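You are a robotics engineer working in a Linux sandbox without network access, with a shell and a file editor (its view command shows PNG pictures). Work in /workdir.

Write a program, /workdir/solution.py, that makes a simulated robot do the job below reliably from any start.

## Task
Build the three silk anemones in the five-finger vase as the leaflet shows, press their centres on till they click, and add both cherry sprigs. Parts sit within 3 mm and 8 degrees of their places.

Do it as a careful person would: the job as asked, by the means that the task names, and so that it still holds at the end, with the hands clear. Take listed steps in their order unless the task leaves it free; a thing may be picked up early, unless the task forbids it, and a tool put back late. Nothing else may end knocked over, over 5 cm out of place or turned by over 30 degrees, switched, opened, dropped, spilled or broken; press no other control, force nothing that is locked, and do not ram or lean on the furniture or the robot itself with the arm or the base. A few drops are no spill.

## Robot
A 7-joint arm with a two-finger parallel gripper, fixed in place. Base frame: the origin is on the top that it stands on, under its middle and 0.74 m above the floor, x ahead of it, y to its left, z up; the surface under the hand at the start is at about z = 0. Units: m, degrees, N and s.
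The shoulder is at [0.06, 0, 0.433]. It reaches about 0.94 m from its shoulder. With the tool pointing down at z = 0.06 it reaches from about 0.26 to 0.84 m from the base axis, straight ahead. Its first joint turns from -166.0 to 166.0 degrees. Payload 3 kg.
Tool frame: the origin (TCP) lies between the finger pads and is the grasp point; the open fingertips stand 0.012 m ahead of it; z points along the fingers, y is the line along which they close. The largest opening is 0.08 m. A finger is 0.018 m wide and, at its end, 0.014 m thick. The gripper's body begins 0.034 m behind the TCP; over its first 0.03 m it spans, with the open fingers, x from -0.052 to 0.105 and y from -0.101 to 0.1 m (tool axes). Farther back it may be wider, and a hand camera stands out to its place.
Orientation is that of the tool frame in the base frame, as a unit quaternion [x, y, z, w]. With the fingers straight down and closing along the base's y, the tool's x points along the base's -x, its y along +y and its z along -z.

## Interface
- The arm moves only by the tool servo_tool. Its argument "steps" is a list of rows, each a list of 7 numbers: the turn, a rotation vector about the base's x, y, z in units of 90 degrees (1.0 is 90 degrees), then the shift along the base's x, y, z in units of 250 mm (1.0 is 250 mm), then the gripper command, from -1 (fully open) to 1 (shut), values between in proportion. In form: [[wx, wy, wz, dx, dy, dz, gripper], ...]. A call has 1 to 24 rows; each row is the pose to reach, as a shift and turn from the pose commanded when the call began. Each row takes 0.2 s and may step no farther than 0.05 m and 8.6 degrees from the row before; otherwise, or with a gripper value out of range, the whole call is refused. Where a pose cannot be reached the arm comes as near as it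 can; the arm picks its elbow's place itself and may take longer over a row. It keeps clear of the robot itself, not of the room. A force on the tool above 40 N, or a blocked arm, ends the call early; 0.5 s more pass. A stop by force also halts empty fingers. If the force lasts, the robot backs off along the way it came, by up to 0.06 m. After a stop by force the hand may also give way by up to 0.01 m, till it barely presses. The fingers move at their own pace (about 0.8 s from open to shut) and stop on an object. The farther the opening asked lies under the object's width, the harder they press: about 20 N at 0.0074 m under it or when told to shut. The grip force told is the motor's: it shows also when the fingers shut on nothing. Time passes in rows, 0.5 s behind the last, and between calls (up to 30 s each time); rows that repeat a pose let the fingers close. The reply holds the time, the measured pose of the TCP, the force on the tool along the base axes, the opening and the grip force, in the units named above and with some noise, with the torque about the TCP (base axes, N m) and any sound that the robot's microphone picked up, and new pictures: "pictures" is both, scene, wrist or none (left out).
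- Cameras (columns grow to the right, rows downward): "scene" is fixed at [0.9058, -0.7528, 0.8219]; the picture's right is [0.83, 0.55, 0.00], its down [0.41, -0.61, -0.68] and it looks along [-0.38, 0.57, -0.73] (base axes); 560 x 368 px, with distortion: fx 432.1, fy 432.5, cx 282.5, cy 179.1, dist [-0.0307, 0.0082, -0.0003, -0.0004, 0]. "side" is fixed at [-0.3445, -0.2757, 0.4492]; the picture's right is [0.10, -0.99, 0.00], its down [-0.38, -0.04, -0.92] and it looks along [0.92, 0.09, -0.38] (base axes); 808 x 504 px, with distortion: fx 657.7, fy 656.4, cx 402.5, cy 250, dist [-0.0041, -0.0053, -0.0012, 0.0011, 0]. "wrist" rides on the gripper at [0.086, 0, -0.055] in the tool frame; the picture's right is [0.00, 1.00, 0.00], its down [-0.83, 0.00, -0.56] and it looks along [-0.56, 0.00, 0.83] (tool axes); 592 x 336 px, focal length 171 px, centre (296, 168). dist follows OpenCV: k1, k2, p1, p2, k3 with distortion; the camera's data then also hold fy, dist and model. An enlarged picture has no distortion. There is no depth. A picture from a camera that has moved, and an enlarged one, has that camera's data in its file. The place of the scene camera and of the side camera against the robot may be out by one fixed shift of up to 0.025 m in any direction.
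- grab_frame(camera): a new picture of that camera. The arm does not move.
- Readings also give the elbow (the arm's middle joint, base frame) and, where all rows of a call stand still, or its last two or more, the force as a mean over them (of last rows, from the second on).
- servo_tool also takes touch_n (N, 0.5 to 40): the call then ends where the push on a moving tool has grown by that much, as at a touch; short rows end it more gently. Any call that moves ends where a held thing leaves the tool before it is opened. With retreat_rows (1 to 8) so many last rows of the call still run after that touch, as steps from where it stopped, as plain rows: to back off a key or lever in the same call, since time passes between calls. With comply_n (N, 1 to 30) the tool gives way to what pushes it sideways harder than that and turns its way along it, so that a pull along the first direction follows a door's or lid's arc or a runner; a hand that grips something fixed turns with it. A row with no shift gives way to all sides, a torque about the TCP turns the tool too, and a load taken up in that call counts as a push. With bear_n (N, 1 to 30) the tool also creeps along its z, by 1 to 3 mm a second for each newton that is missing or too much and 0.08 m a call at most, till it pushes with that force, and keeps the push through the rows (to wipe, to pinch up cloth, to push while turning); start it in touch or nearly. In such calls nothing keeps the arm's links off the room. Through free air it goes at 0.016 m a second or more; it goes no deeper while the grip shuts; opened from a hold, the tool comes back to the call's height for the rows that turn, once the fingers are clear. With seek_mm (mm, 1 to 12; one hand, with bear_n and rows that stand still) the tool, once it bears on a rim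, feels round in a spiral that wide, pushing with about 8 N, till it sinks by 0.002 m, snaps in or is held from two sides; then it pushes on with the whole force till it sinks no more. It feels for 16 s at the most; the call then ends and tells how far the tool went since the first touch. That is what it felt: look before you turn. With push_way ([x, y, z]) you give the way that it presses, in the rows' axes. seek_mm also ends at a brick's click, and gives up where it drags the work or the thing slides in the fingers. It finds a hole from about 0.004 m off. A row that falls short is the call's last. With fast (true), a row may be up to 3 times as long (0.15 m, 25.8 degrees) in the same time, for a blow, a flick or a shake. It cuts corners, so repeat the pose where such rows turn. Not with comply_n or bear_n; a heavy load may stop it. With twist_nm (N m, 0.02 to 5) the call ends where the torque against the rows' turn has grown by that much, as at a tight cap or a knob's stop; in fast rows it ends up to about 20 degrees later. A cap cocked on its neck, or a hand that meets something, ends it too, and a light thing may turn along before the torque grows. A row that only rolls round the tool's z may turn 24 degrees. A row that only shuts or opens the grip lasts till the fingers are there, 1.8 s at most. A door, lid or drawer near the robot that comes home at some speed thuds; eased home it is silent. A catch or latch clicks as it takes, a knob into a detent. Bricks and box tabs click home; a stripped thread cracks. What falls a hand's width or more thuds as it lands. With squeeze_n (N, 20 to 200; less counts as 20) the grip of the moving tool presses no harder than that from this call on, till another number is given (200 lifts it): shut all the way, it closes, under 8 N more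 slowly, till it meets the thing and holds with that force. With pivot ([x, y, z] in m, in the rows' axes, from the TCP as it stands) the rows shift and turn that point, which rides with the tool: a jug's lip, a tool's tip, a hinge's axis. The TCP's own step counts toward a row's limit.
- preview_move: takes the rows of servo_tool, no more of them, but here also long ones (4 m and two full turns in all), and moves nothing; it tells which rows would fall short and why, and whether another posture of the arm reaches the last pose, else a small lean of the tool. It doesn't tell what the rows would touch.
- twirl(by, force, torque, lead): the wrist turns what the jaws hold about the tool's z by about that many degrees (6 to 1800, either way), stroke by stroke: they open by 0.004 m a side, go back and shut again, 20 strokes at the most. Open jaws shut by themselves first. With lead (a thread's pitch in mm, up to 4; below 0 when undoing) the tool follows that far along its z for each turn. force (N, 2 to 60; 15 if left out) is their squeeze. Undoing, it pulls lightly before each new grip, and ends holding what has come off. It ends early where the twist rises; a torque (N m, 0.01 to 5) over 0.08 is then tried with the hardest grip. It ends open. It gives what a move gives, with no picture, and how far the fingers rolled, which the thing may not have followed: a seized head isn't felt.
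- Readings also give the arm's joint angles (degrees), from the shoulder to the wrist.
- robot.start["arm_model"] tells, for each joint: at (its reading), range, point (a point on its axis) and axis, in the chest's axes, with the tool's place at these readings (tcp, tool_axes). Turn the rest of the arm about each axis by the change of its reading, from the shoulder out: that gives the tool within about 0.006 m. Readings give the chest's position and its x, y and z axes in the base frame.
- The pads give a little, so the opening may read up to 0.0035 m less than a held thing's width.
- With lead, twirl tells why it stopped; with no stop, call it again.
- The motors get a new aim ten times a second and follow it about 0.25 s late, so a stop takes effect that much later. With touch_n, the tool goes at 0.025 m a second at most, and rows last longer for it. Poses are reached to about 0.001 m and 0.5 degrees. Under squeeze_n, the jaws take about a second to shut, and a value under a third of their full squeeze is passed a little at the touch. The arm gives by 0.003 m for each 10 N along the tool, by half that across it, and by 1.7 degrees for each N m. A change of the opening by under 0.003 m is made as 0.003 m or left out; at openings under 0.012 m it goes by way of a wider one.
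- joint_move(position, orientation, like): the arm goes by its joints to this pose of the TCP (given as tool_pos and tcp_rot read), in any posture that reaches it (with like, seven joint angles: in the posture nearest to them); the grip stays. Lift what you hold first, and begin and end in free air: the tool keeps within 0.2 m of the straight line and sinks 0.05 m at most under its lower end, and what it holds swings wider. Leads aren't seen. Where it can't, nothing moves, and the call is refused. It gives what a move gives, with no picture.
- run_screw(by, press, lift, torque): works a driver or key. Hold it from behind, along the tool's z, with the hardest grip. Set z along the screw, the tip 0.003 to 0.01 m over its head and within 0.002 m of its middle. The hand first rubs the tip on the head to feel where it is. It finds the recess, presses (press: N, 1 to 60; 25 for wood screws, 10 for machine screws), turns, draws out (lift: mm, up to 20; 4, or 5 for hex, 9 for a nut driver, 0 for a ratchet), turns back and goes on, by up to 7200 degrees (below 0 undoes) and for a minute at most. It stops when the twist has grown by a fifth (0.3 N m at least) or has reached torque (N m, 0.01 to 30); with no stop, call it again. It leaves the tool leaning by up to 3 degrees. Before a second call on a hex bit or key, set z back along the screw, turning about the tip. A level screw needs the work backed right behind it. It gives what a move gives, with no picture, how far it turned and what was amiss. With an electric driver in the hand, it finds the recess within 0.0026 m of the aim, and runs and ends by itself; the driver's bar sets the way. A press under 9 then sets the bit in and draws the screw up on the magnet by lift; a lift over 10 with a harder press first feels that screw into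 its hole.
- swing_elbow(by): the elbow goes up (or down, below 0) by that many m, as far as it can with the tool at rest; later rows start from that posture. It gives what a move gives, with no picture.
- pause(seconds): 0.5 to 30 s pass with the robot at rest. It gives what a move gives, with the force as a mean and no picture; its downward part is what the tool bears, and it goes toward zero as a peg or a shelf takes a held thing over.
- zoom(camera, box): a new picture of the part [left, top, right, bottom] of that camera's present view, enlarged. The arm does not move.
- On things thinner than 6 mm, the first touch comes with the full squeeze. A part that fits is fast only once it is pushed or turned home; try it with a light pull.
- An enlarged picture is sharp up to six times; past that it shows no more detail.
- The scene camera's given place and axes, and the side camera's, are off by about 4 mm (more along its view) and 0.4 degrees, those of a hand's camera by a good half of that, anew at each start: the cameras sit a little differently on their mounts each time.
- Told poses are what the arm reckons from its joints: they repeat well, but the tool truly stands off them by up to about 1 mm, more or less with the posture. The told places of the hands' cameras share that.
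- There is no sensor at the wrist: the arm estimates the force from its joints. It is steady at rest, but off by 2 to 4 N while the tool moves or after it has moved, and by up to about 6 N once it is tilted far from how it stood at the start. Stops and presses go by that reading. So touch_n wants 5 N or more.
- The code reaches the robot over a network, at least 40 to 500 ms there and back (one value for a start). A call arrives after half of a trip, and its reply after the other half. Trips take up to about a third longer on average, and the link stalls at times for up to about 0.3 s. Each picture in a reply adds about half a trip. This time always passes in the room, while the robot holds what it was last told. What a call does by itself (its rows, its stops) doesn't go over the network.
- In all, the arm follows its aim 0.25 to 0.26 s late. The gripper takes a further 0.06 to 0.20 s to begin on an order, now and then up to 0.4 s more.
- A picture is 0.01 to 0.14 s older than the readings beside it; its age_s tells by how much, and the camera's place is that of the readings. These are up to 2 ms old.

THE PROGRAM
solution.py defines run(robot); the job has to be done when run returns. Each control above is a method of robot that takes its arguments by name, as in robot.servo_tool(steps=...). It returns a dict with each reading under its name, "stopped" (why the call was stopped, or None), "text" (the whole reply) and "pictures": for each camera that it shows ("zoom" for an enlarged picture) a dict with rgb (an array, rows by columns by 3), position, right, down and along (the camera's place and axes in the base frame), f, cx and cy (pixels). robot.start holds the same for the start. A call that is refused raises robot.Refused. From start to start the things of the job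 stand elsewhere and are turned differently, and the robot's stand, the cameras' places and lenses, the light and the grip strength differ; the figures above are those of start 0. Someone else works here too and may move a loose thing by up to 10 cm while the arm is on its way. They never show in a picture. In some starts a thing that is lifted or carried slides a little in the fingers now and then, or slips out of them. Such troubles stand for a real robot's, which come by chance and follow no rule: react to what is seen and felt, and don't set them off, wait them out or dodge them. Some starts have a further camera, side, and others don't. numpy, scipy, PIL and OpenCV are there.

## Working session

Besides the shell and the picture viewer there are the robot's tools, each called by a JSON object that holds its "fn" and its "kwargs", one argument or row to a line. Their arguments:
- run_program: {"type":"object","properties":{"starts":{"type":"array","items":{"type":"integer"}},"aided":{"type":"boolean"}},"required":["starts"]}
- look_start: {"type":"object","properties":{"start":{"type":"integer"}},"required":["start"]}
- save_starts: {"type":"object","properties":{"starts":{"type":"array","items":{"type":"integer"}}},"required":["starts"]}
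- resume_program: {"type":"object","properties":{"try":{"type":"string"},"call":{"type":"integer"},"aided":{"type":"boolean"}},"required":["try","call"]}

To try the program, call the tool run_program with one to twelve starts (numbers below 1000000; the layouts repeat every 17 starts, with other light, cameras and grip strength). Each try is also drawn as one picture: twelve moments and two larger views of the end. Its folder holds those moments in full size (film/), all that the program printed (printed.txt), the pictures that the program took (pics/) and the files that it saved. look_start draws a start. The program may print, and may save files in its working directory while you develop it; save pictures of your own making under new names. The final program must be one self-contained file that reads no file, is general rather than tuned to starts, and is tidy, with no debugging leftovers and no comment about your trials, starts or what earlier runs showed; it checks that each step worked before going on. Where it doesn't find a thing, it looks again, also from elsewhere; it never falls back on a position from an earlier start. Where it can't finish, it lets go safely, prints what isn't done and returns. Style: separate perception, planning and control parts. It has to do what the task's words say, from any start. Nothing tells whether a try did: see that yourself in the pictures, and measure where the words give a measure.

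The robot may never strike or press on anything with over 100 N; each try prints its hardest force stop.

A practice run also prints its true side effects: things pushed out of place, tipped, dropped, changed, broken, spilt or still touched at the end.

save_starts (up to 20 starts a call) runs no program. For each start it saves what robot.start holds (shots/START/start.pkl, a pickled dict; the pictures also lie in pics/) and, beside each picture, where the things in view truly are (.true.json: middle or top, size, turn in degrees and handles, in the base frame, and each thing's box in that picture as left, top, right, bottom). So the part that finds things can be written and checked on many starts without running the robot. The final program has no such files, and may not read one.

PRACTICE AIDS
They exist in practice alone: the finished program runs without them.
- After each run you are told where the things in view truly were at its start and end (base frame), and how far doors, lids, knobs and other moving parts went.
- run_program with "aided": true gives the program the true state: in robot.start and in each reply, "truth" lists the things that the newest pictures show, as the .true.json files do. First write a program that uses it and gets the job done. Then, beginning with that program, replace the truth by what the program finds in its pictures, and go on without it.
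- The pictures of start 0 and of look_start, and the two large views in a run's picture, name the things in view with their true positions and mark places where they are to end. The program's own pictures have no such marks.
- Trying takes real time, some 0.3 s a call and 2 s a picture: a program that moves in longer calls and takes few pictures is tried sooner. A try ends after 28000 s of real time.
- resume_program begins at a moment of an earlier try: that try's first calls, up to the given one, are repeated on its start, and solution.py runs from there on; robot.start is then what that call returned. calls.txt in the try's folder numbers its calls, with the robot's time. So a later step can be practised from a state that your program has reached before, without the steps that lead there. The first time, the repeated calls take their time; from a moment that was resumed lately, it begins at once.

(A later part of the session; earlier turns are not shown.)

```bash
cd /workdir; cat dev/src/24_fit.py dev/src/26_parts.py
```

```text
# ======================================================================================
# Perception: fitting known shapes to the edges in close pictures
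# ======================================================================================

SURE = 0.42    # the share of a shape's edges that a picture has to bear out


@dataclass
class Edge:
    """Points on one edge of a thing, in the base frame, with their outward normals in a picture."""
    points: np.ndarray
    normals: np.ndarray
    colour: str = None       # what lies inside it
    darker: bool = False     # whether the inside has to be darker than the outside
    weight: float = 1.0      # the share it has in the fit
    rough: bool = False      # only good for finding the thing, not for measuring it
    beads: bool = False      # a string of beads of the colour, not a step in colour

    def only(self, keep):
        return replace(self, points=self.points[keep], normals=self.normals[keep],
                       weight=self.weight * np.mean(keep) if len(keep) else 0.0)


def loop_edge(picture, points, **traits):
    uv = picture.project(points)
    normals = unit((np.roll(uv, -1, 0) - np.roll(uv, 1, 0))[:, ::-1] * [1, -1])
    return Edge(points, normals * np.sign(np.sum(normals * (uv - uv.mean(0)))), **traits)


def circle_edge(picture, spot, height, radius, count=40, **traits):
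    return loop_edge(picture, circle(spot.at(height), spot.axis, radius, count), **traits)


def outline_edge(picture, spot, outline, count=56, **traits):
    """The silhouette of a convex round shape."""
    points = np.vstack([circle(spot.at(height), spot.axis, radius, 60) for height, radius in outline])
    uv = picture.project(points)
    hull = cv2.convexHull(uv.astype(np.float32), returnPoints=False)[:, 0]
    hull = np.append(hull, hull[0])
    run = np.append(0, np.cumsum(np.linalg.norm(np.diff(uv[hull], axis=0), axis=1)))
    even = np.linspace(0, run[-1], count, endpoint=False)
    return loop_edge(picture, np.stack([np.interp(even, run, points[hull, i]) for i in range(3)], 1), **traits)


def covered(picture, points, spot, outline, grow=0.0004):
    """Which points appear inside the silhouette of a convex round shape."""
    shape = np.vstack([circle(spot.at(height), spot.axis, radius + grow, 24) for height, radius in outline])
    hull = cv2.convexHull(picture.project(shape).astype(np.float32))
    return np.array([cv2.pointPolygonTest(hull, (float(u), float(v)), False) > 0
                     for u, v in picture.project(points)], bool)


def seen_through(picture, points, spot, height, radius):
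    """Which points are seen through a round opening above them."""
    way = picture.eye - points
    middle = spot.at(height)
    crossing = points + way * ((middle - points) @ spot.axis / (way @ spot.axis))[:, None]
    return np.linalg.norm(crossing - middle, axis=1) < radius


def hidden_by(spheres, eye, points):
    """Which points lie behind any of the spheres."""
    if not len(spheres) or not len(points):
        return np.zeros(len(points), bool)
    way, rel = points - eye, spheres[:, :3] - eye
    length = np.linalg.norm(way, axis=1)[:, None]
    along = way @ rel.T / length
    return np.any((np.sum(rel * rel, 1) - along ** 2 < spheres[:, 3] ** 2) & (along < length) & (along > 0), 1)


def contrast(picture, image, uv, normals, span, darker):
    """Strength, 0 to 1, of the step in colour across each place."""
    inner, outer = picture.sample(image, uv - span * normals), picture.sample(image, uv + span * normals)
    step = (outer - inner) / (inner + outer + 16).mean(-1, keepdims=True) * 2
    size = np.maximum(step.mean(-1), 0) if darker else np.sqrt(np.mean(step * step, -1))
    return size * size / (size * size + 0.012)


def bead_share(picture, edge, uv, blur=0.0):
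    """How much of the beads' colour shows round each place."""
    blur = max(blur, 0.0005 * picture.scale(edge.points[0]))
    return picture.sample(cv2.GaussianBlur(picture.colour(edge.colour), (0, 0), blur), uv) * 3


def best_shift(picture, edges, radius):
    """The shift in pixels, within a radius, at which the edges match the picture best."""
    step = max(radius / 14, 0.8)
    shifts = np.mgrid[-14:15, -14:15].reshape(2, -1).T * step
    shifts = shifts[np.linalg.norm(shifts, axis=1) <= radius]
    image = cv2.GaussianBlur(picture.smooth, (0, 0), 0.45 * step)
    score = -0.06 * np.sum(shifts ** 2, 1) / radius ** 2 * sum(edge.weight for edge in edges)
    for edge in edges:
        uv = picture.project(edge.points) + shifts[:, None]
        span = (3.0 if edge.rough else 1.1) * step + 0.5
        strength = contrast(picture, image, uv, edge.normals, span, edge.darker)
        if edge.beads:
            strength = np.minimum(bead_share(picture, edge, uv, 0.45 * step), 1)
        elif edge.colour:
            inner, outer = (picture.sample(picture.colour(edge.colour), uv + side * (span + 1) * edge.normals)
                            for side in (-1, 1))
            strength *= (0.2 + 0.8 * inner) * (1 - 0.5 * outer)
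        score += edge.weight * (strength * picture.inside(uv)).mean(1)
    return shifts[score.argmax()]


def nearest_steps(picture, edge, radius):
    """Where the edge lies in the picture, looking along each normal, and how strong it is there."""
    uv = picture.project(edge.points)
    offsets = np.arange(-radius - 1.5, radius + 1.6, 0.5)
    across = uv[:, None] + offsets[:, None] * edge.normals[:, None]
    profile = picture.sample(picture.smooth, across)
    step = profile[:, 4:] - profile[:, :-4]
    size = np.maximum(step.mean(-1), 0) if edge.darker else np.linalg.norm(step, axis=-1)
    if edge.beads:
        size = bead_share(picture, edge, across[:, 2:-2])
    offsets = offsets[2:-2]
    best = 1 + (size * np.exp(-0.5 * (offsets / radius) ** 2))[:, 1:-1].argmax(1)
    before, peak, after = (size[np.arange(len(uv)), best + i] for i in (-1, 0, 1))
    nudge = 0.5 * (before - after) / np.minimum(before - 2 * peak + after, -1e-6)
    found = uv + (offsets[best] + 0.5 * np.clip(nudge, -1.5, 1.5))[:, None] * edge.normals
    if edge.beads:
        return found, np.minimum(peak, 1) * (np.abs(nudge) < 1.5)
    strength = contrast(picture, picture.smooth, found, edge.normals, 1.5, edge.darker) * (np.abs(nudge) < 1.5)
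    if edge.colour:
        strength *= 0.15 + 0.85 * picture.sample(picture.colour(edge.colour), found - 2.5 * edge.normals)
    return found, strength


class Fit:
    """Moves a shape, within what is known of it beforehand, till its edges lie on the pictures'.

    edges_of(picture, move) gives the edges of the shape after the rigid move (a Pose). The shape
    may shift along and turn about the axes of `frame` by about `spread` (three lengths, three
    angles in degrees); with camera_spread the hand camera's mounting error is fitted as well.
    """

    def __init__(self, edges_of, pictures, frame, spread, camera_spread=np.zeros(6), blockers=()):
        self.edges_of, self.pictures, self.frame, self.blockers = edges_of, pictures, frame, blockers
        self.spread = np.concatenate([spread, camera_spread]) * np.tile(np.repeat([1, np.pi / 180], 3), 2)
        self.first_error = pictures[0].error
        self.x = np.zeros(12)
        self.support = self.visible = 0.0
        self.supports = [0.0] * len(pictures)

    @property
    def score(self):
        """For telling rival fits apart."""
        return self.support * min(self.visible, 1.0)

    @property
    def move(self):
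        return self._move(self.x)

    @property
    def camera_error(self):
        return self.first_error + (self.x * self.spread)[6:]

    def _move(self, x):
        shift, spin = (x * self.spread)[:6].reshape(2, 3) @ self.frame.R.T
        R = turn(spin)
        return Pose(self.frame.p + shift - R @ self.frame.p, R)

    def _edges(self, picture):
        whole = self.edges_of(picture, self.move)
        edges = [edge.only(picture.inside(picture.project(edge.points), 3) & ~picture.behind_hand(edge.points)
                           & ~hidden_by(self.blockers, picture.eye, edge.points)) for edge in whole]
        return [edge for edge in edges if len(edge.points) > 2]

    def _solve(self, matches, tolerance):
        """Matches: picture, points, places found, normals, weights. Returns the misses in pixels."""
        unmoved = [self.move.to_tool(match[1]) for match in matches]
        weights = np.concatenate([match[4] for match in matches])

        def misses(x):
            move = self._move(x)
            if self.spread[6:].any():
                for picture in self.pictures:
                    picture.correct(self.first_error + (x * self.spread)[6:])
            return np.concatenate([np.sum((picture.project(move.to_base(points)) - found) * normals, 1)
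                                   for points, (picture, _, found, normals, _) in zip(unmoved, matches)])
        miss = misses(self.x)
        slope = np.stack([(misses(self.x + 1e-3 * nudge) - miss) / 1e-3 if spread else 0 * miss
                          for nudge, spread in zip(np.eye(12), self.spread)], 1)
        change = np.zeros(12)
        for _ in range(6):
            trust = weights * 24 / (1 + ((miss + slope @ change) / tolerance) ** 2) / tolerance ** 2
            change = -np.linalg.solve(slope.T @ (trust[:, None] * slope) + np.eye(12), slope.T @ (trust * miss) + self.x)
        self.x = self.x + change
        return misses(self.x)

    def search(self, radius):
        """Coarse step: shift the edges as a whole, by up to this many metres."""
        matches = []
        for picture in self.pictures:
            edges = self._edges(picture)
            if edges:
                points = np.vstack([edge.points for edge in edges])
                pixels = max(radius * picture.scale(points.mean(0)), 3.0)
                found = picture.project(points) + best_shift(picture, edges, pixels)
                matches += [(picture, points, found, np.broadcast_to(way, found.shape),
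                             np.full(len(points), (pixels / 14 + 1) ** -2 * pixels ** 2 / len(points)))
                            for way in np.eye(2)]
        if matches:
            self._solve(matches, pixels)
        return self

    def refine(self, radii=(4.0, 2.5, 2.0)):
        """Fine steps: draw each edge point to the nearest step in colour."""
        for radius in radii:
            matches, whole = [], dict.fromkeys(self.pictures, 1e-9)
            for picture in self.pictures:
                for edge in self._edges(picture):
                    if not edge.rough:
                        found, strength = nearest_steps(picture, edge, radius)
                        matches.append((picture, edge.points, found, edge.normals,
                                        strength * edge.weight / len(found)))
                        whole[picture] += edge.weight
            if not matches:
                self.support = self.visible = 0.0
                break
            borne = np.concatenate([match[4] for match in matches]) * (np.abs(self._solve(matches, radius / 3)) < 1.3)
            self.support, self.visible = borne.sum() / sum(whole.values()), np.mean(list(whole.values()))
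            self.supports = [borne[[match[0] is picture for match in matches for _ in match[4]]].sum() / whole[picture]
                             for picture in self.pictures]
        return self

    def run(self, radius):
        return self.search(radius).search(radius / 4).refine()


def mouth_edges(picture, mouth, empty=True):
    edges = [circle_edge(picture, mouth, 0.0, Vase.RIM_RADIUS, 32, weight=0.4)]
    if empty:
        bore = circle_edge(picture, mouth, -Vase.FUNNEL_DEPTH, Vase.BORE_RADIUS, 24, darker=True, weight=0.6)
        edges.append(bore.only(seen_through(picture, bore.points, mouth, 0.0, Vase.FUNNEL_RADIUS)))
    return edges


def fit_vase(vase, pictures, radius, camera_spread=np.zeros(6), filled=(), blockers=()):
    """The vase as the pictures show it, and the fit."""
    def edges_of(picture, move):
        return [edge for tube in range(5)
                for edge in mouth_edges(picture, vase.mouth(tube).in_base(move), tube not in filled)]
    spread = [radius, radius, 0, 0, 0, 300 * radius]
    fit = Fit(edges_of, pictures, Pose(vase.middle, np.eye(3)), spread, camera_spread, blockers).run(radius)
    fit.refine()
    return Vase(fit.move.to_base(vase.middle), vase.yaw + rotvec_of(fit.move.R)[2]), fit


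def rod_edges(picture, spot, pieces, low, **traits):
    """The silhouette of convex pieces on one axis, from a height up; each piece has a weight."""
    edges = []
    for outline, weight in pieces:
        if outline[-1][0] > low + 0.002:
            cut = ((low, outline[0][1]),) + outline[1:] if outline[0][0] < low else outline
            edge = outline_edge(picture, spot, cut, **traits)
            keep = (edge.points - spot.foot) @ spot.axis > (low + 0.0005 if low else -1)
            for other, _ in pieces:
                if other is not outline and other[-1][0] > low + 0.002:
                    keep &= ~covered(picture, edge.points, spot, other)
            edges.append(replace(edge.only(keep), weight=weight))
    return edges


def foot_edge(picture, kind, spot):
    """The end of a rod, as far as it shows past the rod's wider top."""
    top, traits = (kind.outline[2:], {"darker": True}) if kind is SPRIG else (kind.outline[1:], {"colour": "green"})
    edge = circle_edge(picture, spot, 0.0005, SHAFT_RADIUS, 36, **traits)
    down = unit(picture.project(spot.foot) - picture.project(spot.at(0.01)))
    edge = replace(edge.only(edge.normals @ down > 0.4), weight=0.4)
    return edge.only(~covered(picture, edge.points, spot, top) & ~picture.behind_hand(edge.points))


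def foot_shows(picture, kind, spot):
    edge = foot_edge(picture, kind, spot)
    if edge.weight < 0.2 or not picture.inside(picture.project(edge.points), 3).all():
        return False
    found, strength = nearest_steps(picture, edge, 1.5)
    if edge.colour:
        strength *= 1 - picture.sample(picture.colour(edge.colour), found + 4 * edge.normals)
    return strength.mean() > 0.45


def stick_edges(picture, part, spot):
    """The edges of a stem or a sprig; where it stands in a hole, that hole's rim is one of them."""
    kind = part.kind
    if part.sunk:
        end = circle_edge(picture, spot, part.sunk, Rack.BORE_RADIUS, 24, darker=True, weight=0.5)
        end = end.only(~covered(picture, end.points, spot, ((part.sunk, SHAFT_RADIUS), (0.06, SHAFT_RADIUS)), 0.0)
                       & ~covered(picture, end.points, spot, kind.outline[2:], 0.002))
    else:
        end = foot_edge(picture, kind, spot)
    if kind in STEMS:
        shaft, collar, pin = ((0, SHAFT_RADIUS), kind.outline[1]), kind.outline[1:4], kind.outline[4:]
        return [end] + rod_edges(picture, spot, [(shaft, 0.35), (collar, 0.3), (pin, 0.35)], part.sunk, colour="green")
    head = outline_edge(picture, spot, kind.outline[2:], colour="pink", weight=0.3, rough=True)
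    shaft = rod_edges(picture, spot, [(((0, 0.0037), (0.066, SHAFT_RADIUS)), 0.9)], part.sunk, darker=True)[0]
    return [end, head, shaft.only(~covered(picture, shaft.points, spot, kind.outline[2:], 0.003))]


def centre_edges(picture, spot):
    """Its string of gold beads, and its dark outline away from them."""
    beads = circle_edge(picture, spot, BEADS_HEIGHT, BEADS_RADIUS, 48, colour="gold", beads=True, weight=0.7)
    body = outline_edge(picture, spot, CENTRE.outline, darker=True, weight=0.8)
    heights = (body.points - spot.foot) @ spot.axis
    return [beads.only(~hidden_by(balls(spot.at(np.array([0.006, 0.0115])), 0.0085), picture.eye, beads.points)),
            body.only((heights < 0.006) | (heights > 0.0145)), replace(body, rough=True, weight=0.3)]


def part_edges(picture, part, spot):
    """The edges of a part at this spot."""
    kind = part.kind
    if kind in RODS:
        return stick_edges(picture, part, spot)
    if kind is CENTRE:
        return centre_edges(picture, spot)
    facing = unit(picture.eye - spot.foot) @ spot.axis
    face = kind.rise if facing > 0 else 0.0
    hole = circle_edge(picture, spot, face, HOLE_RADIUS, 24, darker=True, weight=0.4 * min(1, 2 * abs(facing)))
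    if kind is CALYX:
        rim = (circle_edge(picture, spot, face, 0.0135, 64) if facing > 0.4
               else outline_edge(picture, spot, kind.outline))
        return [replace(rim, colour="green", weight=0.6), hole]
    hub = circle_edge(picture, spot, face, HUB_RADIUS, 48, weight=1.5 * hole.weight)
    petals = outline_edge(picture, spot, [(height - 0.001, radius - 0.001) for height, radius in kind.outline[1:]],
                          colour=part.colour if part.colour in COLOURS else "plain", weight=0.6, rough=True)
    return [petals] + [edge.only(seen_through(picture, edge.points, spot, kind.height - 0.001, kind.radius - 0.001)
                                 | (facing < 0)) for edge in (hub, hole)]


def fit_part(part, pictures, frame, spread, radius, blockers=()):
    """Where the pictures show the part, and the fit."""
    fit = Fit(lambda picture, move: part_edges(picture, part, part.spot.in_base(move)),
              pictures, frame, spread, blockers=blockers).run(radius)
    return part.spot.in_base(fit.move), fit


def blossoms_show(picture, spot):
    """Whether a sprig's head shows at this spot; from above it hides the shaft."""
    return np.mean(picture.colour_at("pink", circle(spot.at(0.1), spot.axis, 0.006, 16), 0.0)) > 0.4


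def turned(spot, point, rotvec):
    R = turn(rotvec)
    return spot.in_base(Pose(point - R @ point, R))


def fit_from(part, start, picture, spread, radius):
    """Fit a held part, beginning with it at this spot."""
    fit = Fit(lambda picture, move: part_edges(picture, part, start.in_base(move)), [picture], picture.tool, spread)
    fit.search(radius).refine((9, 7, 6, 5, 4, 3, 2.5, 2))
    return start.in_base(fit.move), fit


def swung(spot, tool, roll, swing):
    """The spot turned between the fingers by these degrees."""
    R = turn(tool.R @ np.radians([roll, swing, 0]))
    return spot.in_base(Pose(tool.p - R @ tool.p, R))


def slid(kind, spot, picture, length):
    """A held rod slid down by this length and swung so that its foot shows at the same place."""
    sight, grip = unit(spot.foot - picture.eye), spot.at(kind.hold)
    foot = spot.foot + sight * length / max(-sight @ spot.axis, 0.3)
    return Spot(foot, unit(grip - foot))


def fit_held_rod(part, picture):
    """The nearest swing at which the rod's foot shows; a stem's collar then tells how far it has slid."""
    def sound(found):
        return found[1].support > SURE and foot_shows(picture, part.kind, found[0])
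    first = fit_part(part, [picture], picture.tool, [0.001, 0.0007, 0.001, 1.5, 2, 0], 0.005)
    others = (fit_from(part, swung(part.spot, picture.tool, 0, swing), picture, [0.002, 0.002, 0.004, 3, 3, 0], 0.004)
              for size in range(0, 28, 3) for swing in {size, -size})
    spot, fit = best = next(filter(sound, chain([first], others)), first)
    if part.kind in STEMS and fit.support < 0.8:
        for length in (-0.008, -0.004, 0.004, 0.008, 0.012, 0.016):
            other = fit_from(part, slid(part.kind, spot, picture, length), picture, [0.001] * 3 + [1, 1, 0], 0.002)
            if sound(other) and other[1].support > max(fit.support + 0.12, best[1].support):
                best = other
    return best


def fit_held(part, picture):
    """Where the part sits in the fingers; it may have slid or swung since it was last seen."""
    if part.kind in RODS:
        return fit_held_rod(part, picture)
    spot, best = fit_part(part, [picture], picture.tool, [0.002, 0.0007, 0.001, 1.5, 4, 0], 0.005)
    score = best.score + 0.06
    for roll, swing in [(roll, swing) for swing in (0, -16, 16, -32, 32) for roll in (0, -12, 12)]:
        if best.support > 0.72:
            break
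        other, fit = fit_from(part, swung(part.spot, picture.tool, roll, swing), picture,
                              [0.005, 0.002, 0.005, 12, 12, 0], 0.012)
        if fit.score - 0.002 * abs(swing) > score:
            spot, best, score = other, fit, fit.score - 0.002 * abs(swing)
    return spot, best


def still_held(part, picture, blockers):
    """False where the picture shows that the held part has left its spot."""
    if part.kind in RODS:
        points = part.spot.at(part.sunk + np.linspace(0.002, 0.012, 6))
        points = points[~picture.behind_hand(points, 0.0015) & ~hidden_by(blockers, picture.eye, points)]
        own = sum(picture.colour_at(name, points, 1.0) for name in (("bark", "pink"), ("green",))[part.kind in STEMS])
        return len(points) < 3 or np.mean(own > 0.3) > 0.4
    spot, fit = fit_part(part, [picture], picture.tool, [0.002, 0.001, 0.001, 3, 4, 0], 0.005)
    return fit.support > 0.3 and np.linalg.norm(np.cross(spot.foot - part.spot.foot, part.spot.axis)) < 0.003


def fit_mouth(mouth, pictures, radius, blockers=()):
    fit = Fit(lambda picture, move: mouth_edges(picture, mouth.in_base(move)), pictures,
              Pose(mouth.foot, np.eye(3)), [radius / 2, radius / 2, 0.0002, 0, 0, 0], blockers=blockers).run(radius)
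    return mouth.in_base(fit.move), fit


def fit_pin(stack, pictures, radius, blockers=()):
    """Where the stem stands, seen by its pin and by the topmost of the parts on it."""
    stem, top = stack[0], stack[-1]

    def edges_of(picture, move):
        spot = stem.spot.in_base(move)
        if top is stem:
            return part_edges(picture, stem, spot)
        pin = stem.kind.outline[4:]
        low = (top.spot.at(top.kind.rise) - stem.spot.foot) @ stem.spot.axis
        edges = rod_edges(picture, spot, [(pin, 1.0)], low, colour="green")
        return edges + [replace(edge, weight=edge.weight * 0.5).only(~covered(picture, edge.points, spot, pin))
                        for edge in part_edges(picture, top, top.spot.in_base(move))]
    frame = Pose(stem.spot.at(stem.sunk), frame_about(stem.spot.axis))
    fit = Fit(edges_of, pictures, frame, [radius / 4, radius / 4, 0.0003, 0.7, 0.7, 0], blockers=blockers).run(radius)
    return stem.spot.in_base(fit.move), fit


def sits_home(part, stack, pictures, blockers):
    """Whether the pictures show the part at its spot on top of the stack, or in the empty tube."""
    if part.kind is SPRIG:
        return all(blossoms_show(picture, part.spot) for picture in pictures)
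    frame = Pose(part.spot.at(part.sunk), frame_about(part.spot.axis))
    if not stack:
        return fit_part(part, pictures, frame, [0.0005, 0.0005, 0.002, 1, 1, 0], 0.006, blockers)[1].support > 0.35
    stem, bare = stack[0], part.kind is not CENTRE

    def edges_of(picture, move):
        return [edge.only(~(bare & covered(picture, edge.points, stem.spot, stem.kind.outline[4:])))
                for edge in part_edges(picture, part, part.spot.in_base(move))]
    aside = 0.0004 * len(pictures)
    fit = Fit(edges_of, pictures, frame, [aside, aside, 0.004, 2, 2, 0], blockers=blockers).run(0.006)
    spot = part.spot.in_base(fit.move)
    height = (spot.foot - part.spot.foot) @ part.spot.axis
    _log("SEAT", part, round(height * 1000, 2), angle_between(spot.axis, part.spot.axis).round(1), round(fit.support, 2))
    return (fit.support > 0.35 and angle_between(spot.axis, part.spot.axis) < 10
            and (abs(height) < 0.0023 if bare else -0.004 < height < 0.008))


def resting_spots(kind, place, pictures):
    """The ways in which a part that shows at this place may lie there, the likeliest first."""
    if kind in RODS:
        seen_at, test = (0.092, ("bark", 0.005, 0.06)) if kind is SPRIG else (kind.height / 2, ("green", 0.01, 0.11))
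        spots = [Spot(place + UP * 0.006 - axis * seen_at, axis) for axis in heading(np.radians(range(0, 360, 4)))]
        evidence = np.array([rod_evidence(pictures, spot, *test) for spot in spots])
        evidence = ndimage.gaussian_filter1d(evidence, 1.5, mode="wrap")
        peaks = np.flatnonzero(evidence == ndimage.maximum_filter1d(evidence, 15, mode="wrap"))
        return [spots[i] for i in peaks[np.argsort(-evidence[peaks])[:2]]]
    tilts = np.radians([40, 75, 105, 140] if kind in RINGS else [90])
    axes = [UP, -UP] + [UP * np.cos(tilt) + side * np.sin(tilt) for tilt in tilts for side in heading(YAWS[::4])]
    lowest = [min(height * axis[2] - radius * np.hypot(*axis[:2]) for height, radius in kind.outline) for axis in axes]
    return [Spot(place - axis * [1, 1, 0] * kind.height / 2 - UP * low, axis) for axis, low in zip(axes, lowest)]


def fit_fallen(kind, colour, spots, pictures, blockers):
    """The part as it lies, fitted from the best of several first guesses; None if none holds."""
    found, score = None, 0.3
    for start in spots:
        part, tilt = Part(kind, colour, start), 6 if kind in RODS else 12
        part.spot, fit = fit_part(part, pictures, Pose(part.middle, np.eye(3)), [0.008] * 3 + [tilt] * 3, 0.016, blockers)
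        part.spot = start.in_base(fit.refine((6, 5, 4, 3, 2.5, 2)).move)
        if fit.score > score and min(fit.supports) > 0.25 and part.spheres()[:, 2].min() > -0.004:
            found, score = part, fit.score
        if score > 0.7 and kind not in RODS:
            break
    _log("FALLEN", kind.name, found and (found.middle * 1000, found.spot.axis), round(score, 2))
    return found


# ======================================================================================
# Perception: what is known of the room
# ======================================================================================

@dataclass
class Scene:
    table: Table
    vase: Vase = None
    rack: Rack = None
    leaflet: Leaflet = None
    loose: list = field(default_factory=list)
    stacks: list = field(default_factory=lambda: [[] for _ in range(5)])   # what each tube holds, from below

    @property
    def parts(self):
        return self.loose + [part for stack in self.stacks for part in stack]

    def spheres(self, without=()):
        things = [thing for thing in [self.vase, self.rack, self.leaflet] + self.parts
                  if thing is not None and not any(thing is other for other in without)]
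        return np.vstack([robot_stand()] + [thing.spheres() for thing in things])

    def walls(self):
        """The room's walls run along the table behind the leaflet and past the end it stands at."""
        table = self.table
        along, across, _ = np.sign(table.local(self.leaflet.middle + self.leaflet.across * Leaflet.DEPTH))
        plate = np.array(STAND)[CORNERS, np.arange(3)]
        end = max(Table.HALF[0] + 0.07, (along * table.local(plate)[:, 0]).max() + 0.03)
        return [(table.share(0, across), -across * table.across),
                (table.place([along * end, 0, 0]), -along * table.along)]

    def seat(self, tube, kind):
        """Where the next part of this tube belongs."""
        stack = self.stacks[tube]
        if not stack:
            mouth = self.vase.mouth(tube)
            return Spot(mouth.at(-Vase.DEPTH), mouth.axis)
        stem = stack[0]
        below = sum(part.kind.rise + part.kind.play for part in stack)
        return Spot(stem.spot.at(stem.kind.height - PIN_LENGTH + below + kind.play), stem.spot.axis)

    def move_stack(self, tube, move):
        for part in self.stacks[tube]:
            part.spot = part.spot.in_base(move)

    def move_vase(self, vase):
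        spin = turn(UP * ((vase.yaw - self.vase.yaw + np.pi / 2) % np.pi - np.pi / 2))
        move = Pose(vase.middle - spin @ self.vase.middle, spin)
        self.vase = Vase(vase.middle, self.vase.yaw + rotvec_of(spin)[2])
        for tube in range(5):
            self.move_stack(tube, move)
```

```bash
cd /workdir; cat dev/src/34_plans.py dev/src/40_control.py
```

```text
# ======================================================================================
# Planning: views, grasps and placings
# ======================================================================================

YAWS = np.radians(np.arange(0.0, 360.0, 10.0))
HOVER = 0.045


@dataclass
class Plan:
    """A pose in free air with its posture, and the pose that the hand goes on to from there."""
    cost: float
    q: np.ndarray
    ready: Pose
    work: Pose


@dataclass
class Grasp:
    """Where a part will lie in tool axes, and the tool's rotations that take it so."""
    held: Spot
    turns: np.ndarray


def pose_holding(held, target, near):
    """The tool's pose that puts a spot given in tool axes on the target, turned least from near."""
    axis = near @ held.axis
    R = turn(unit(np.cross(axis, target.axis)) * np.radians(angle_between(axis, target.axis))) @ near
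    return Pose(target.foot - R @ held.foot, R)


def up_in_tool(pitch):
    return UP @ tool_rotation(0.0, pitch)


def pitch_of(held):
    """The tool's pitch at which the held part stands upright."""
    return np.degrees(np.arctan2(-held.axis[0], -held.axis[2]))


def pad_point(pitch, height):
    """The middle of the pads' stretch that lies this high over their lowest corner, in tool axes."""
    pad = sheet(np.array([-0.009, 0, -0.009]), [0.018, 0, 0], [0, 0, 0.021], 0.0005)
    above = pad @ up_in_tool(pitch)
    return pad[np.abs(above - above.min() - height) < 0.0004].mean(0)


def grasps_of(part):
    """The ways to take a part that stands upright, lies on its side or is upside down."""
    kind, spot = part.kind, part.spot
    if spot.axis[2] > 0.5:
        return [Grasp(Spot(-up_in_tool(pitch) * (kind.hold + 0.012 * np.cos(np.radians(pitch))
                                                 + 0.009 * abs(np.sin(np.radians(pitch)))), up_in_tool(pitch)),
                      tool_rotation(YAWS, pitch, spot.axis))
                for pitch in (0, -10, 10, -20, 20, -30, -40, -48) + (30, 40) * (kind in RODS)]
    if spot.axis[2] < -0.5:
        ways = [(pitch, tool_rotation(YAWS, pitch, -spot.axis)) for pitch in (-45, -35, 0)]
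    else:
        yaw = np.arctan2(spot.axis[1], spot.axis[0])
        ways = [(pitch, tool_rotation([yaw + side], pitch)) for pitch in (-45, -30, -15, 0, 20) for side in (0, np.pi)]
    height = np.clip(spot.at(kind.waist)[2] - 0.001, 0.002, 0.009)
    return [Grasp(Spot(pad_point(pitch, height) - spot.axis @ turns[0] * kind.waist, spot.axis @ turns[0]), turns)
            for pitch, turns in ways]


def release_pitch(kind, held):
    """The tool's pitch for leaving a part on the table: a rod lying, the rest so that they end upright."""
    pitch = pitch_of(held)
    if kind in RODS:
        return np.clip(pitch - np.copysign(90, pitch), -45, 25)
    return 45 if pitch > 55 else np.clip(pitch, -45, 25)


def open_width(kind):
    return min(0.08, max(0.024, kind.widths[1] + 0.012))


def crowding(gap, roomy):
    return np.maximum(0, 1 - gap / roomy) ** 2


class Planner:
    """Chooses among the ways to hold the hand: in reach, clear of things, with a free view."""

    def __init__(self, kinematics, mount):
        self.kin, self.mount = kinematics, mount

    def _best(self, space, ready, work, costs, opening, near):
        best = None
        for i in np.argsort(costs):
            if not np.isfinite(costs[i]) or (best and costs[i] >= best.cost - 0.05):
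                break
            poses = [Pose(pose.p[i], pose.R[i]) for pose in (ready, work) if pose]
            posture = space.posture(poses, opening, near)
            if posture and (best is None or costs[i] + posture[0] < best.cost):
                best = Plan(costs[i] + posture[0], posture[1], poses[0], poses[-1])
        return best

    def _sight(self, space, poses, target):
        return space.sight_gap(poses.p + poses.R @ self.mount.p, target)

    def overhead(self, space, under, target, outward, near):
        """The camera high over a place, or as near it as the arm reaches well, aimed at the target
        with the picture's long side along outward."""
        rel = (under - self.kin.shoulder) * [1, 1, 0]
        aside = rel - outward * (rel @ outward)
        rel = aside + outward * max(rel @ outward, np.sqrt(max(0.3 ** 2 - aside @ aside, 0)))
        under = self.kin.shoulder * [1, 1, 0] + unit(rel) * min(np.linalg.norm(rel), 0.6)
        yaw = np.arctan2(outward[1], outward[0]) + np.radians([90, -90, 90, -90])
        eyes = under + np.outer([0.47, 0.47, 0.52, 0.52], UP)
        sight = target - eyes
        R = tool_rotation(yaw, np.degrees(np.arctan2(np.sum(sight * heading(yaw), 1), -sight[:, 2])) - 20)
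        poses = Pose(eyes - R @ self.mount.p, R)
        return self._best(space, poses, None, np.where(space.hand_gap(poses, 0.08) > 0.02, 0.0, np.inf), 0.08, near)

    def view(self, space, target, distance, yaws, slants, aheads, near, opening=0.08, costs=0.0):
        """A pose that shows the target from one of these yaws and slants (degrees from upright),
        with the line of sight one of these angles ahead of the tool's axis."""
        yaw, slant, ahead = (a.ravel() for a in np.meshgrid(yaws, slants, aheads, indexing="ij"))
        costs = np.repeat(np.broadcast_to(costs, len(yaws)), len(slants) * len(aheads))
        R = tool_rotation(yaw, slant - ahead)
        eyes = target + distance * (UP * np.cos(np.radians(slant))[:, None]
                                    - heading(yaw) * np.sin(np.radians(slant))[:, None])
        poses = Pose(eyes - R @ self.mount.p, R)
        gaps = space.hand_gap(poses, opening)
        first = eyes + 0.8 * (target - eyes)
        sight = np.array([space.sight_gap(eye[None], end)[0] for eye, end in zip(eyes, first)])
        costs = costs + 0.01 * (np.abs(slant - slants[0]) + np.abs(ahead - aheads[0])) + 2 * crowding(sight, 0.02)
        return self._best(space, poses, None, np.where(gaps > 0.02, costs, np.inf), opening, near)

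    def grasp(self, space, part, grasp, near):
        """The hand over the part and round it; the space holds everything but the part."""
        kind, spot, R = part.kind, part.spot, grasp.turns
        work = Pose(spot.foot - R @ grasp.held.foot, R)
        back = np.broadcast_to(spot.axis, work.p.shape) if part.sunk else unit(UP - R[:, :, 2])
        ready, opening = work.shifted(back * HOVER), open_width(kind)
        gaps = np.min([space.hand_gap(work.shifted(back * HOVER * share), opening, low_pads=True)
                       for share in (0, 0.5, 1)], 0)
        seen = spot.at(0.05 if kind is SPRIG else kind.height - 0.006) + UP * 0.004
        costs = 3 * crowding(gaps, 0.02) + sum(2 * crowding(self._sight(space, poses, seen), 0.012)
                                               for poses in (ready, work))
        return self._best(space, ready, work, np.where(gaps > 0.003, costs, np.inf), opening, near)

    def _waiting(self, kind, held):
        """Where the entry lies in tool axes while the part waits, so that the camera looks down on it
        past the part."""
        eye = self.mount.p - held.foot
        height = eye @ held.axis
        out = np.linalg.norm(eye - height * held.axis)
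        wait = max(0.018 if kind in RODS else 0.025, 0.75 * out - height)
        aside = 0.0
        for above, radius in ((0, 0.008),) if kind in RODS else kind.outline:
            share = (above + wait) / (height + wait)
            if share < 0.8:
                aside = max(aside, (radius + 0.007 - out * share) / (1 - share))
        return held.foot - held.axis * wait + unit(eye - height * held.axis) * aside, wait

    def placing(self, space, kind, held, entry, depths, near, avoid=None, squeeze=0.0):
        """The held part near an entry (a pin's tip or a tube's mouth), and as deep as it may go.

        Depths are those of its foot under the entry: the least at which it may be let go, and where
        it sits home. The fingers may come closer to things than they should by squeeze.
        """
        R = frame_about(entry.axis) @ turn(YAWS[:, None] * UP) @ frame_about(held.axis).T
        level, (waiting, wait) = Pose(entry.foot - R @ held.foot, R), self._waiting(kind, held)
        ready, width, load = Pose(entry.foot - R @ waiting, R), open_width(kind), Load(kind, held)
        gaps = np.min([space.hand_gap(poses, width, load) for poses in (ready, level.shifted(entry.axis * wait))]
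                      + [space.hand_gap(level.shifted(-entry.axis * deep), width) + squeeze
                         for deep in (-wait / 2, depths[0])], 0)
        depth, goes = np.full(len(YAWS), depths[0]), gaps > 0.001
        for deeper in np.linspace(*depths, 5)[1:]:
            goes &= space.hand_gap(level.shifted(-entry.axis * deeper), width) > 0.005
            depth[goes] = deeper
        costs = (3 * crowding(gaps, 0.015) + (depths[1] - depth) * 20
                 + 3 * crowding(self._sight(space, ready, entry.at(0.004)), 0.008))
        if avoid is not None:
            costs += 3 * (R[:, :, 0] @ avoid[:, 0] > 0.6)
        work = level.shifted(-entry.axis * depth[:, None])
        return self._best(space, ready, work, np.where(gaps > 0.001, costs, np.inf), width, near)

    def pressing(self, space, top, near):
        """The shut fingertips over a top, and on it."""
        for pitch in (0, -10, 10, -20, -30):
            R = tool_rotation(YAWS, pitch, top.axis)
            work = Pose(top.at(-0.009) + R[:, :, 2] * -0.021, R)
            ready = work.shifted(top.axis * 0.04)
            gaps = np.minimum(space.hand_gap(ready, 0.0), space.hand_gap(work, 0.0))
            costs = 3 * crowding(gaps, 0.015) + 3 * crowding(self._sight(space, ready, top.at(0.004)), 0.008)
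            plan = self._best(space, ready, work, np.where(gaps > 0.002, costs, np.inf), 0.0, near)
            if plan:
                return plan
        return None

    def setting_down(self, space, table, kind, held, near):
        """The held part over a free place well inside the table, and as low there as the hand goes."""
        pitch, here = release_pitch(kind, held), self.kin.forward(near).p
        up, load = up_in_tool(pitch), Load(kind, held)
        height = max(0.001 - (load.points @ up).min(), 0.002 - (hand_boxes(0.0)[:, CORNERS, np.arange(3)] @ up).min())
        places = table.grid(0.03).points().reshape(-1, 3)
        reach = np.linalg.norm((places - self.kin.shoulder)[:, :2], axis=1)
        free = (cdist(places, space.spheres[:, :3]) - space.spheres[:, 3]).min(1)
        costs = (4 * crowding(free, 0.13) + 6 * crowding(table.room(places), 0.22) + ((reach - 0.52) / 0.2) ** 2
                 + np.linalg.norm(places - here, axis=1))
        R = tool_rotation(YAWS, pitch)
        for place in places[np.argsort(costs)[:12]]:
            work = Pose(np.tile(place + UP * height, (len(YAWS), 1)), R)
            gaps = space.hand_gap(work.shifted(UP * 0.015), open_width(kind), load)
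            plan = self._best(space, work.shifted(UP * HOVER), work,
                              np.where(gaps > 0.012, crowding(gaps, 0.02), np.inf), open_width(kind), near)
            if plan:
                return plan
        return None

# ======================================================================================
# Control
# ======================================================================================

class Arm:
    """The robot's controls in metres and poses, with the pose it was last told kept track of."""

    FULL_OPENING = 0.08
    FINEST = 5500.0      # pixels for a metre; finer pictures show more than the known shapes hold

    def __init__(self, robot):
        self.robot = robot
        self.heard = ""
        self._read(robot.start)
        self.aim = self.pose
        self.asked = min(self.opening, self.FULL_OPENING)
        self.camera_error, self.cast = np.zeros(6), None
        self.lens = Picture(robot.start["pictures"]["wrist"])
        self.mount = Pose(self.pose.to_tool(self.lens.eye), self.pose.R.T @ self.lens.R)

    def _read(self, reply):
        self.pose = Pose(np.array(reply["tool_pos"], float), Rotation.from_quat(reply["tcp_rot"]).as_matrix())
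        self.q = np.radians(reply["joint angles"])
        self.opening = reply["grip_width"]
        self.force = np.array(reply["contact_force"], float)
        self.text = reply["text"]
        self.heard += self.text

    def _servo(self, rows, end, **options):
        """Send the rows; True if all of them ran."""
        reply = self.robot.servo_tool(steps=[[float(x) for x in row] for row in rows], **options)
        self._read(reply)
        cut_short = bool(reply["stopped"]) or "out of reach" in self.text
        give = 0.003 + 0.0004 * np.linalg.norm(self.force)
        if cut_short or np.linalg.norm(self.pose.p - end.p) > give:
            self.aim = self.pose
            return False
        self.aim = end
        return True

    def _rows(self, target, step):
        shift, spin = target.p - self.aim.p, rotvec_of(target.R @ self.aim.R.T)
        count = max(1, int(np.ceil(max(np.linalg.norm(shift) / step, np.degrees(np.linalg.norm(spin)) / 6))))
        grip = float(np.clip(1 - 2 * self.asked / self.FULL_OPENING, -1, 1))
        shares = np.arange(1, count + 1) / count
        return [[*(spin * s / (np.pi / 2)), *(shift * s / 0.25), grip] for s in shares], shift, spin

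    def line(self, target, step=0.02, rest=1, **options):
        """Straight move; False if a touch, a force or the arm's reach ended it early."""
        while True:
            rows, shift, spin = self._rows(target, step)
            if len(rows) + rest <= 24:
                return self._servo(rows + rows[-1:] * rest, target, **options)
            share = min(20, len(rows) - 1) / len(rows)
            end = Pose(self.aim.p + shift * share, turn(spin * share) @ self.aim.R)
            if not self._servo(rows[:min(20, len(rows) - 1)], end, **options):
                return False

    def settle(self, target, within=0.0003, tries=3):
        """Go to the target and take out what the joints' friction leaves over."""
        if not self.line(target):
            return False
        for _ in range(tries):
            miss = target.p - self.pose.p
            if np.linalg.norm(miss) < within * 1.5:
                break
            if not self.line(self.aim.shifted(miss * 0.8)):
                return False
        return True

    def can_reach(self, target):
        rows, _, _ = self._rows(target, 0.02)
        return "fall short" not in self.robot.preview_move(
            steps=[[float(x) for x in row] for row in rows[-24:]])["text"]

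    def grip(self, opening, **options):
        self.asked = opening
        self.line(self.aim, rest=2, **options)

    def joint_move(self, pose, q):
        """Whether the arm arrived; None if it refused to go."""
        try:
            reply = self.robot.joint_move(position=[float(x) for x in pose.p],
                                          orientation=[float(x) for x in Rotation.from_matrix(pose.R).as_quat()],
                                          like=[float(x) for x in np.degrees(q)])
        except self.robot.Refused:
            return None
        self._read(reply)
        arrived = not reply["stopped"] and np.linalg.norm(self.pose.p - pose.p) < 0.004
        self.aim = pose if arrived else self.pose
        return arrived

    def _pixels(self, points):
        self.lens.told = Pose(self.pose.to_base(self.mount.p), self.pose.R @ self.mount.R)
        return np.clip(self.lens.correct(self.camera_error).project(points), 0, self.lens.size)

    def _zoom(self, middle, factor):
        half = self.lens.size / factor / 2
        middle = np.clip(middle, half, self.lens.size - half)
        reply = self.robot.zoom(camera="wrist", box=[float(x) for x in (*(middle - half), *(middle + half))])
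        return Picture(reply["pictures"]["zoom"], self.camera_error, self.pose, self.opening, self.cast)

    def look(self, points):
        """A picture of the hand's camera, enlarged so far as these points stay in it."""
        uv = self._pixels(points)
        factor = (self.lens.size / np.maximum(np.ptp(uv, axis=0), 1)).min()
        factor = min(factor, self.FINEST / self.lens.scale(np.mean(points, 0)))
        return self._zoom((uv.min(0) + uv.max(0)) / 2, np.clip(factor, 1.05, 6.0))

    def look_ahead(self, target):
        """All that the hand's camera sees short of the fingers, round the target."""
        return self._zoom([self._pixels(target)[0], 0.0], 1.56)

    def look_from_afar(self):
        """Pictures of the cameras that are fixed in the room."""
        names = [name for name in self.robot.start["pictures"] if name != "wrist"]
        return [Picture(self.robot.grab_frame(camera=name)["pictures"][name]) for name in names]
```

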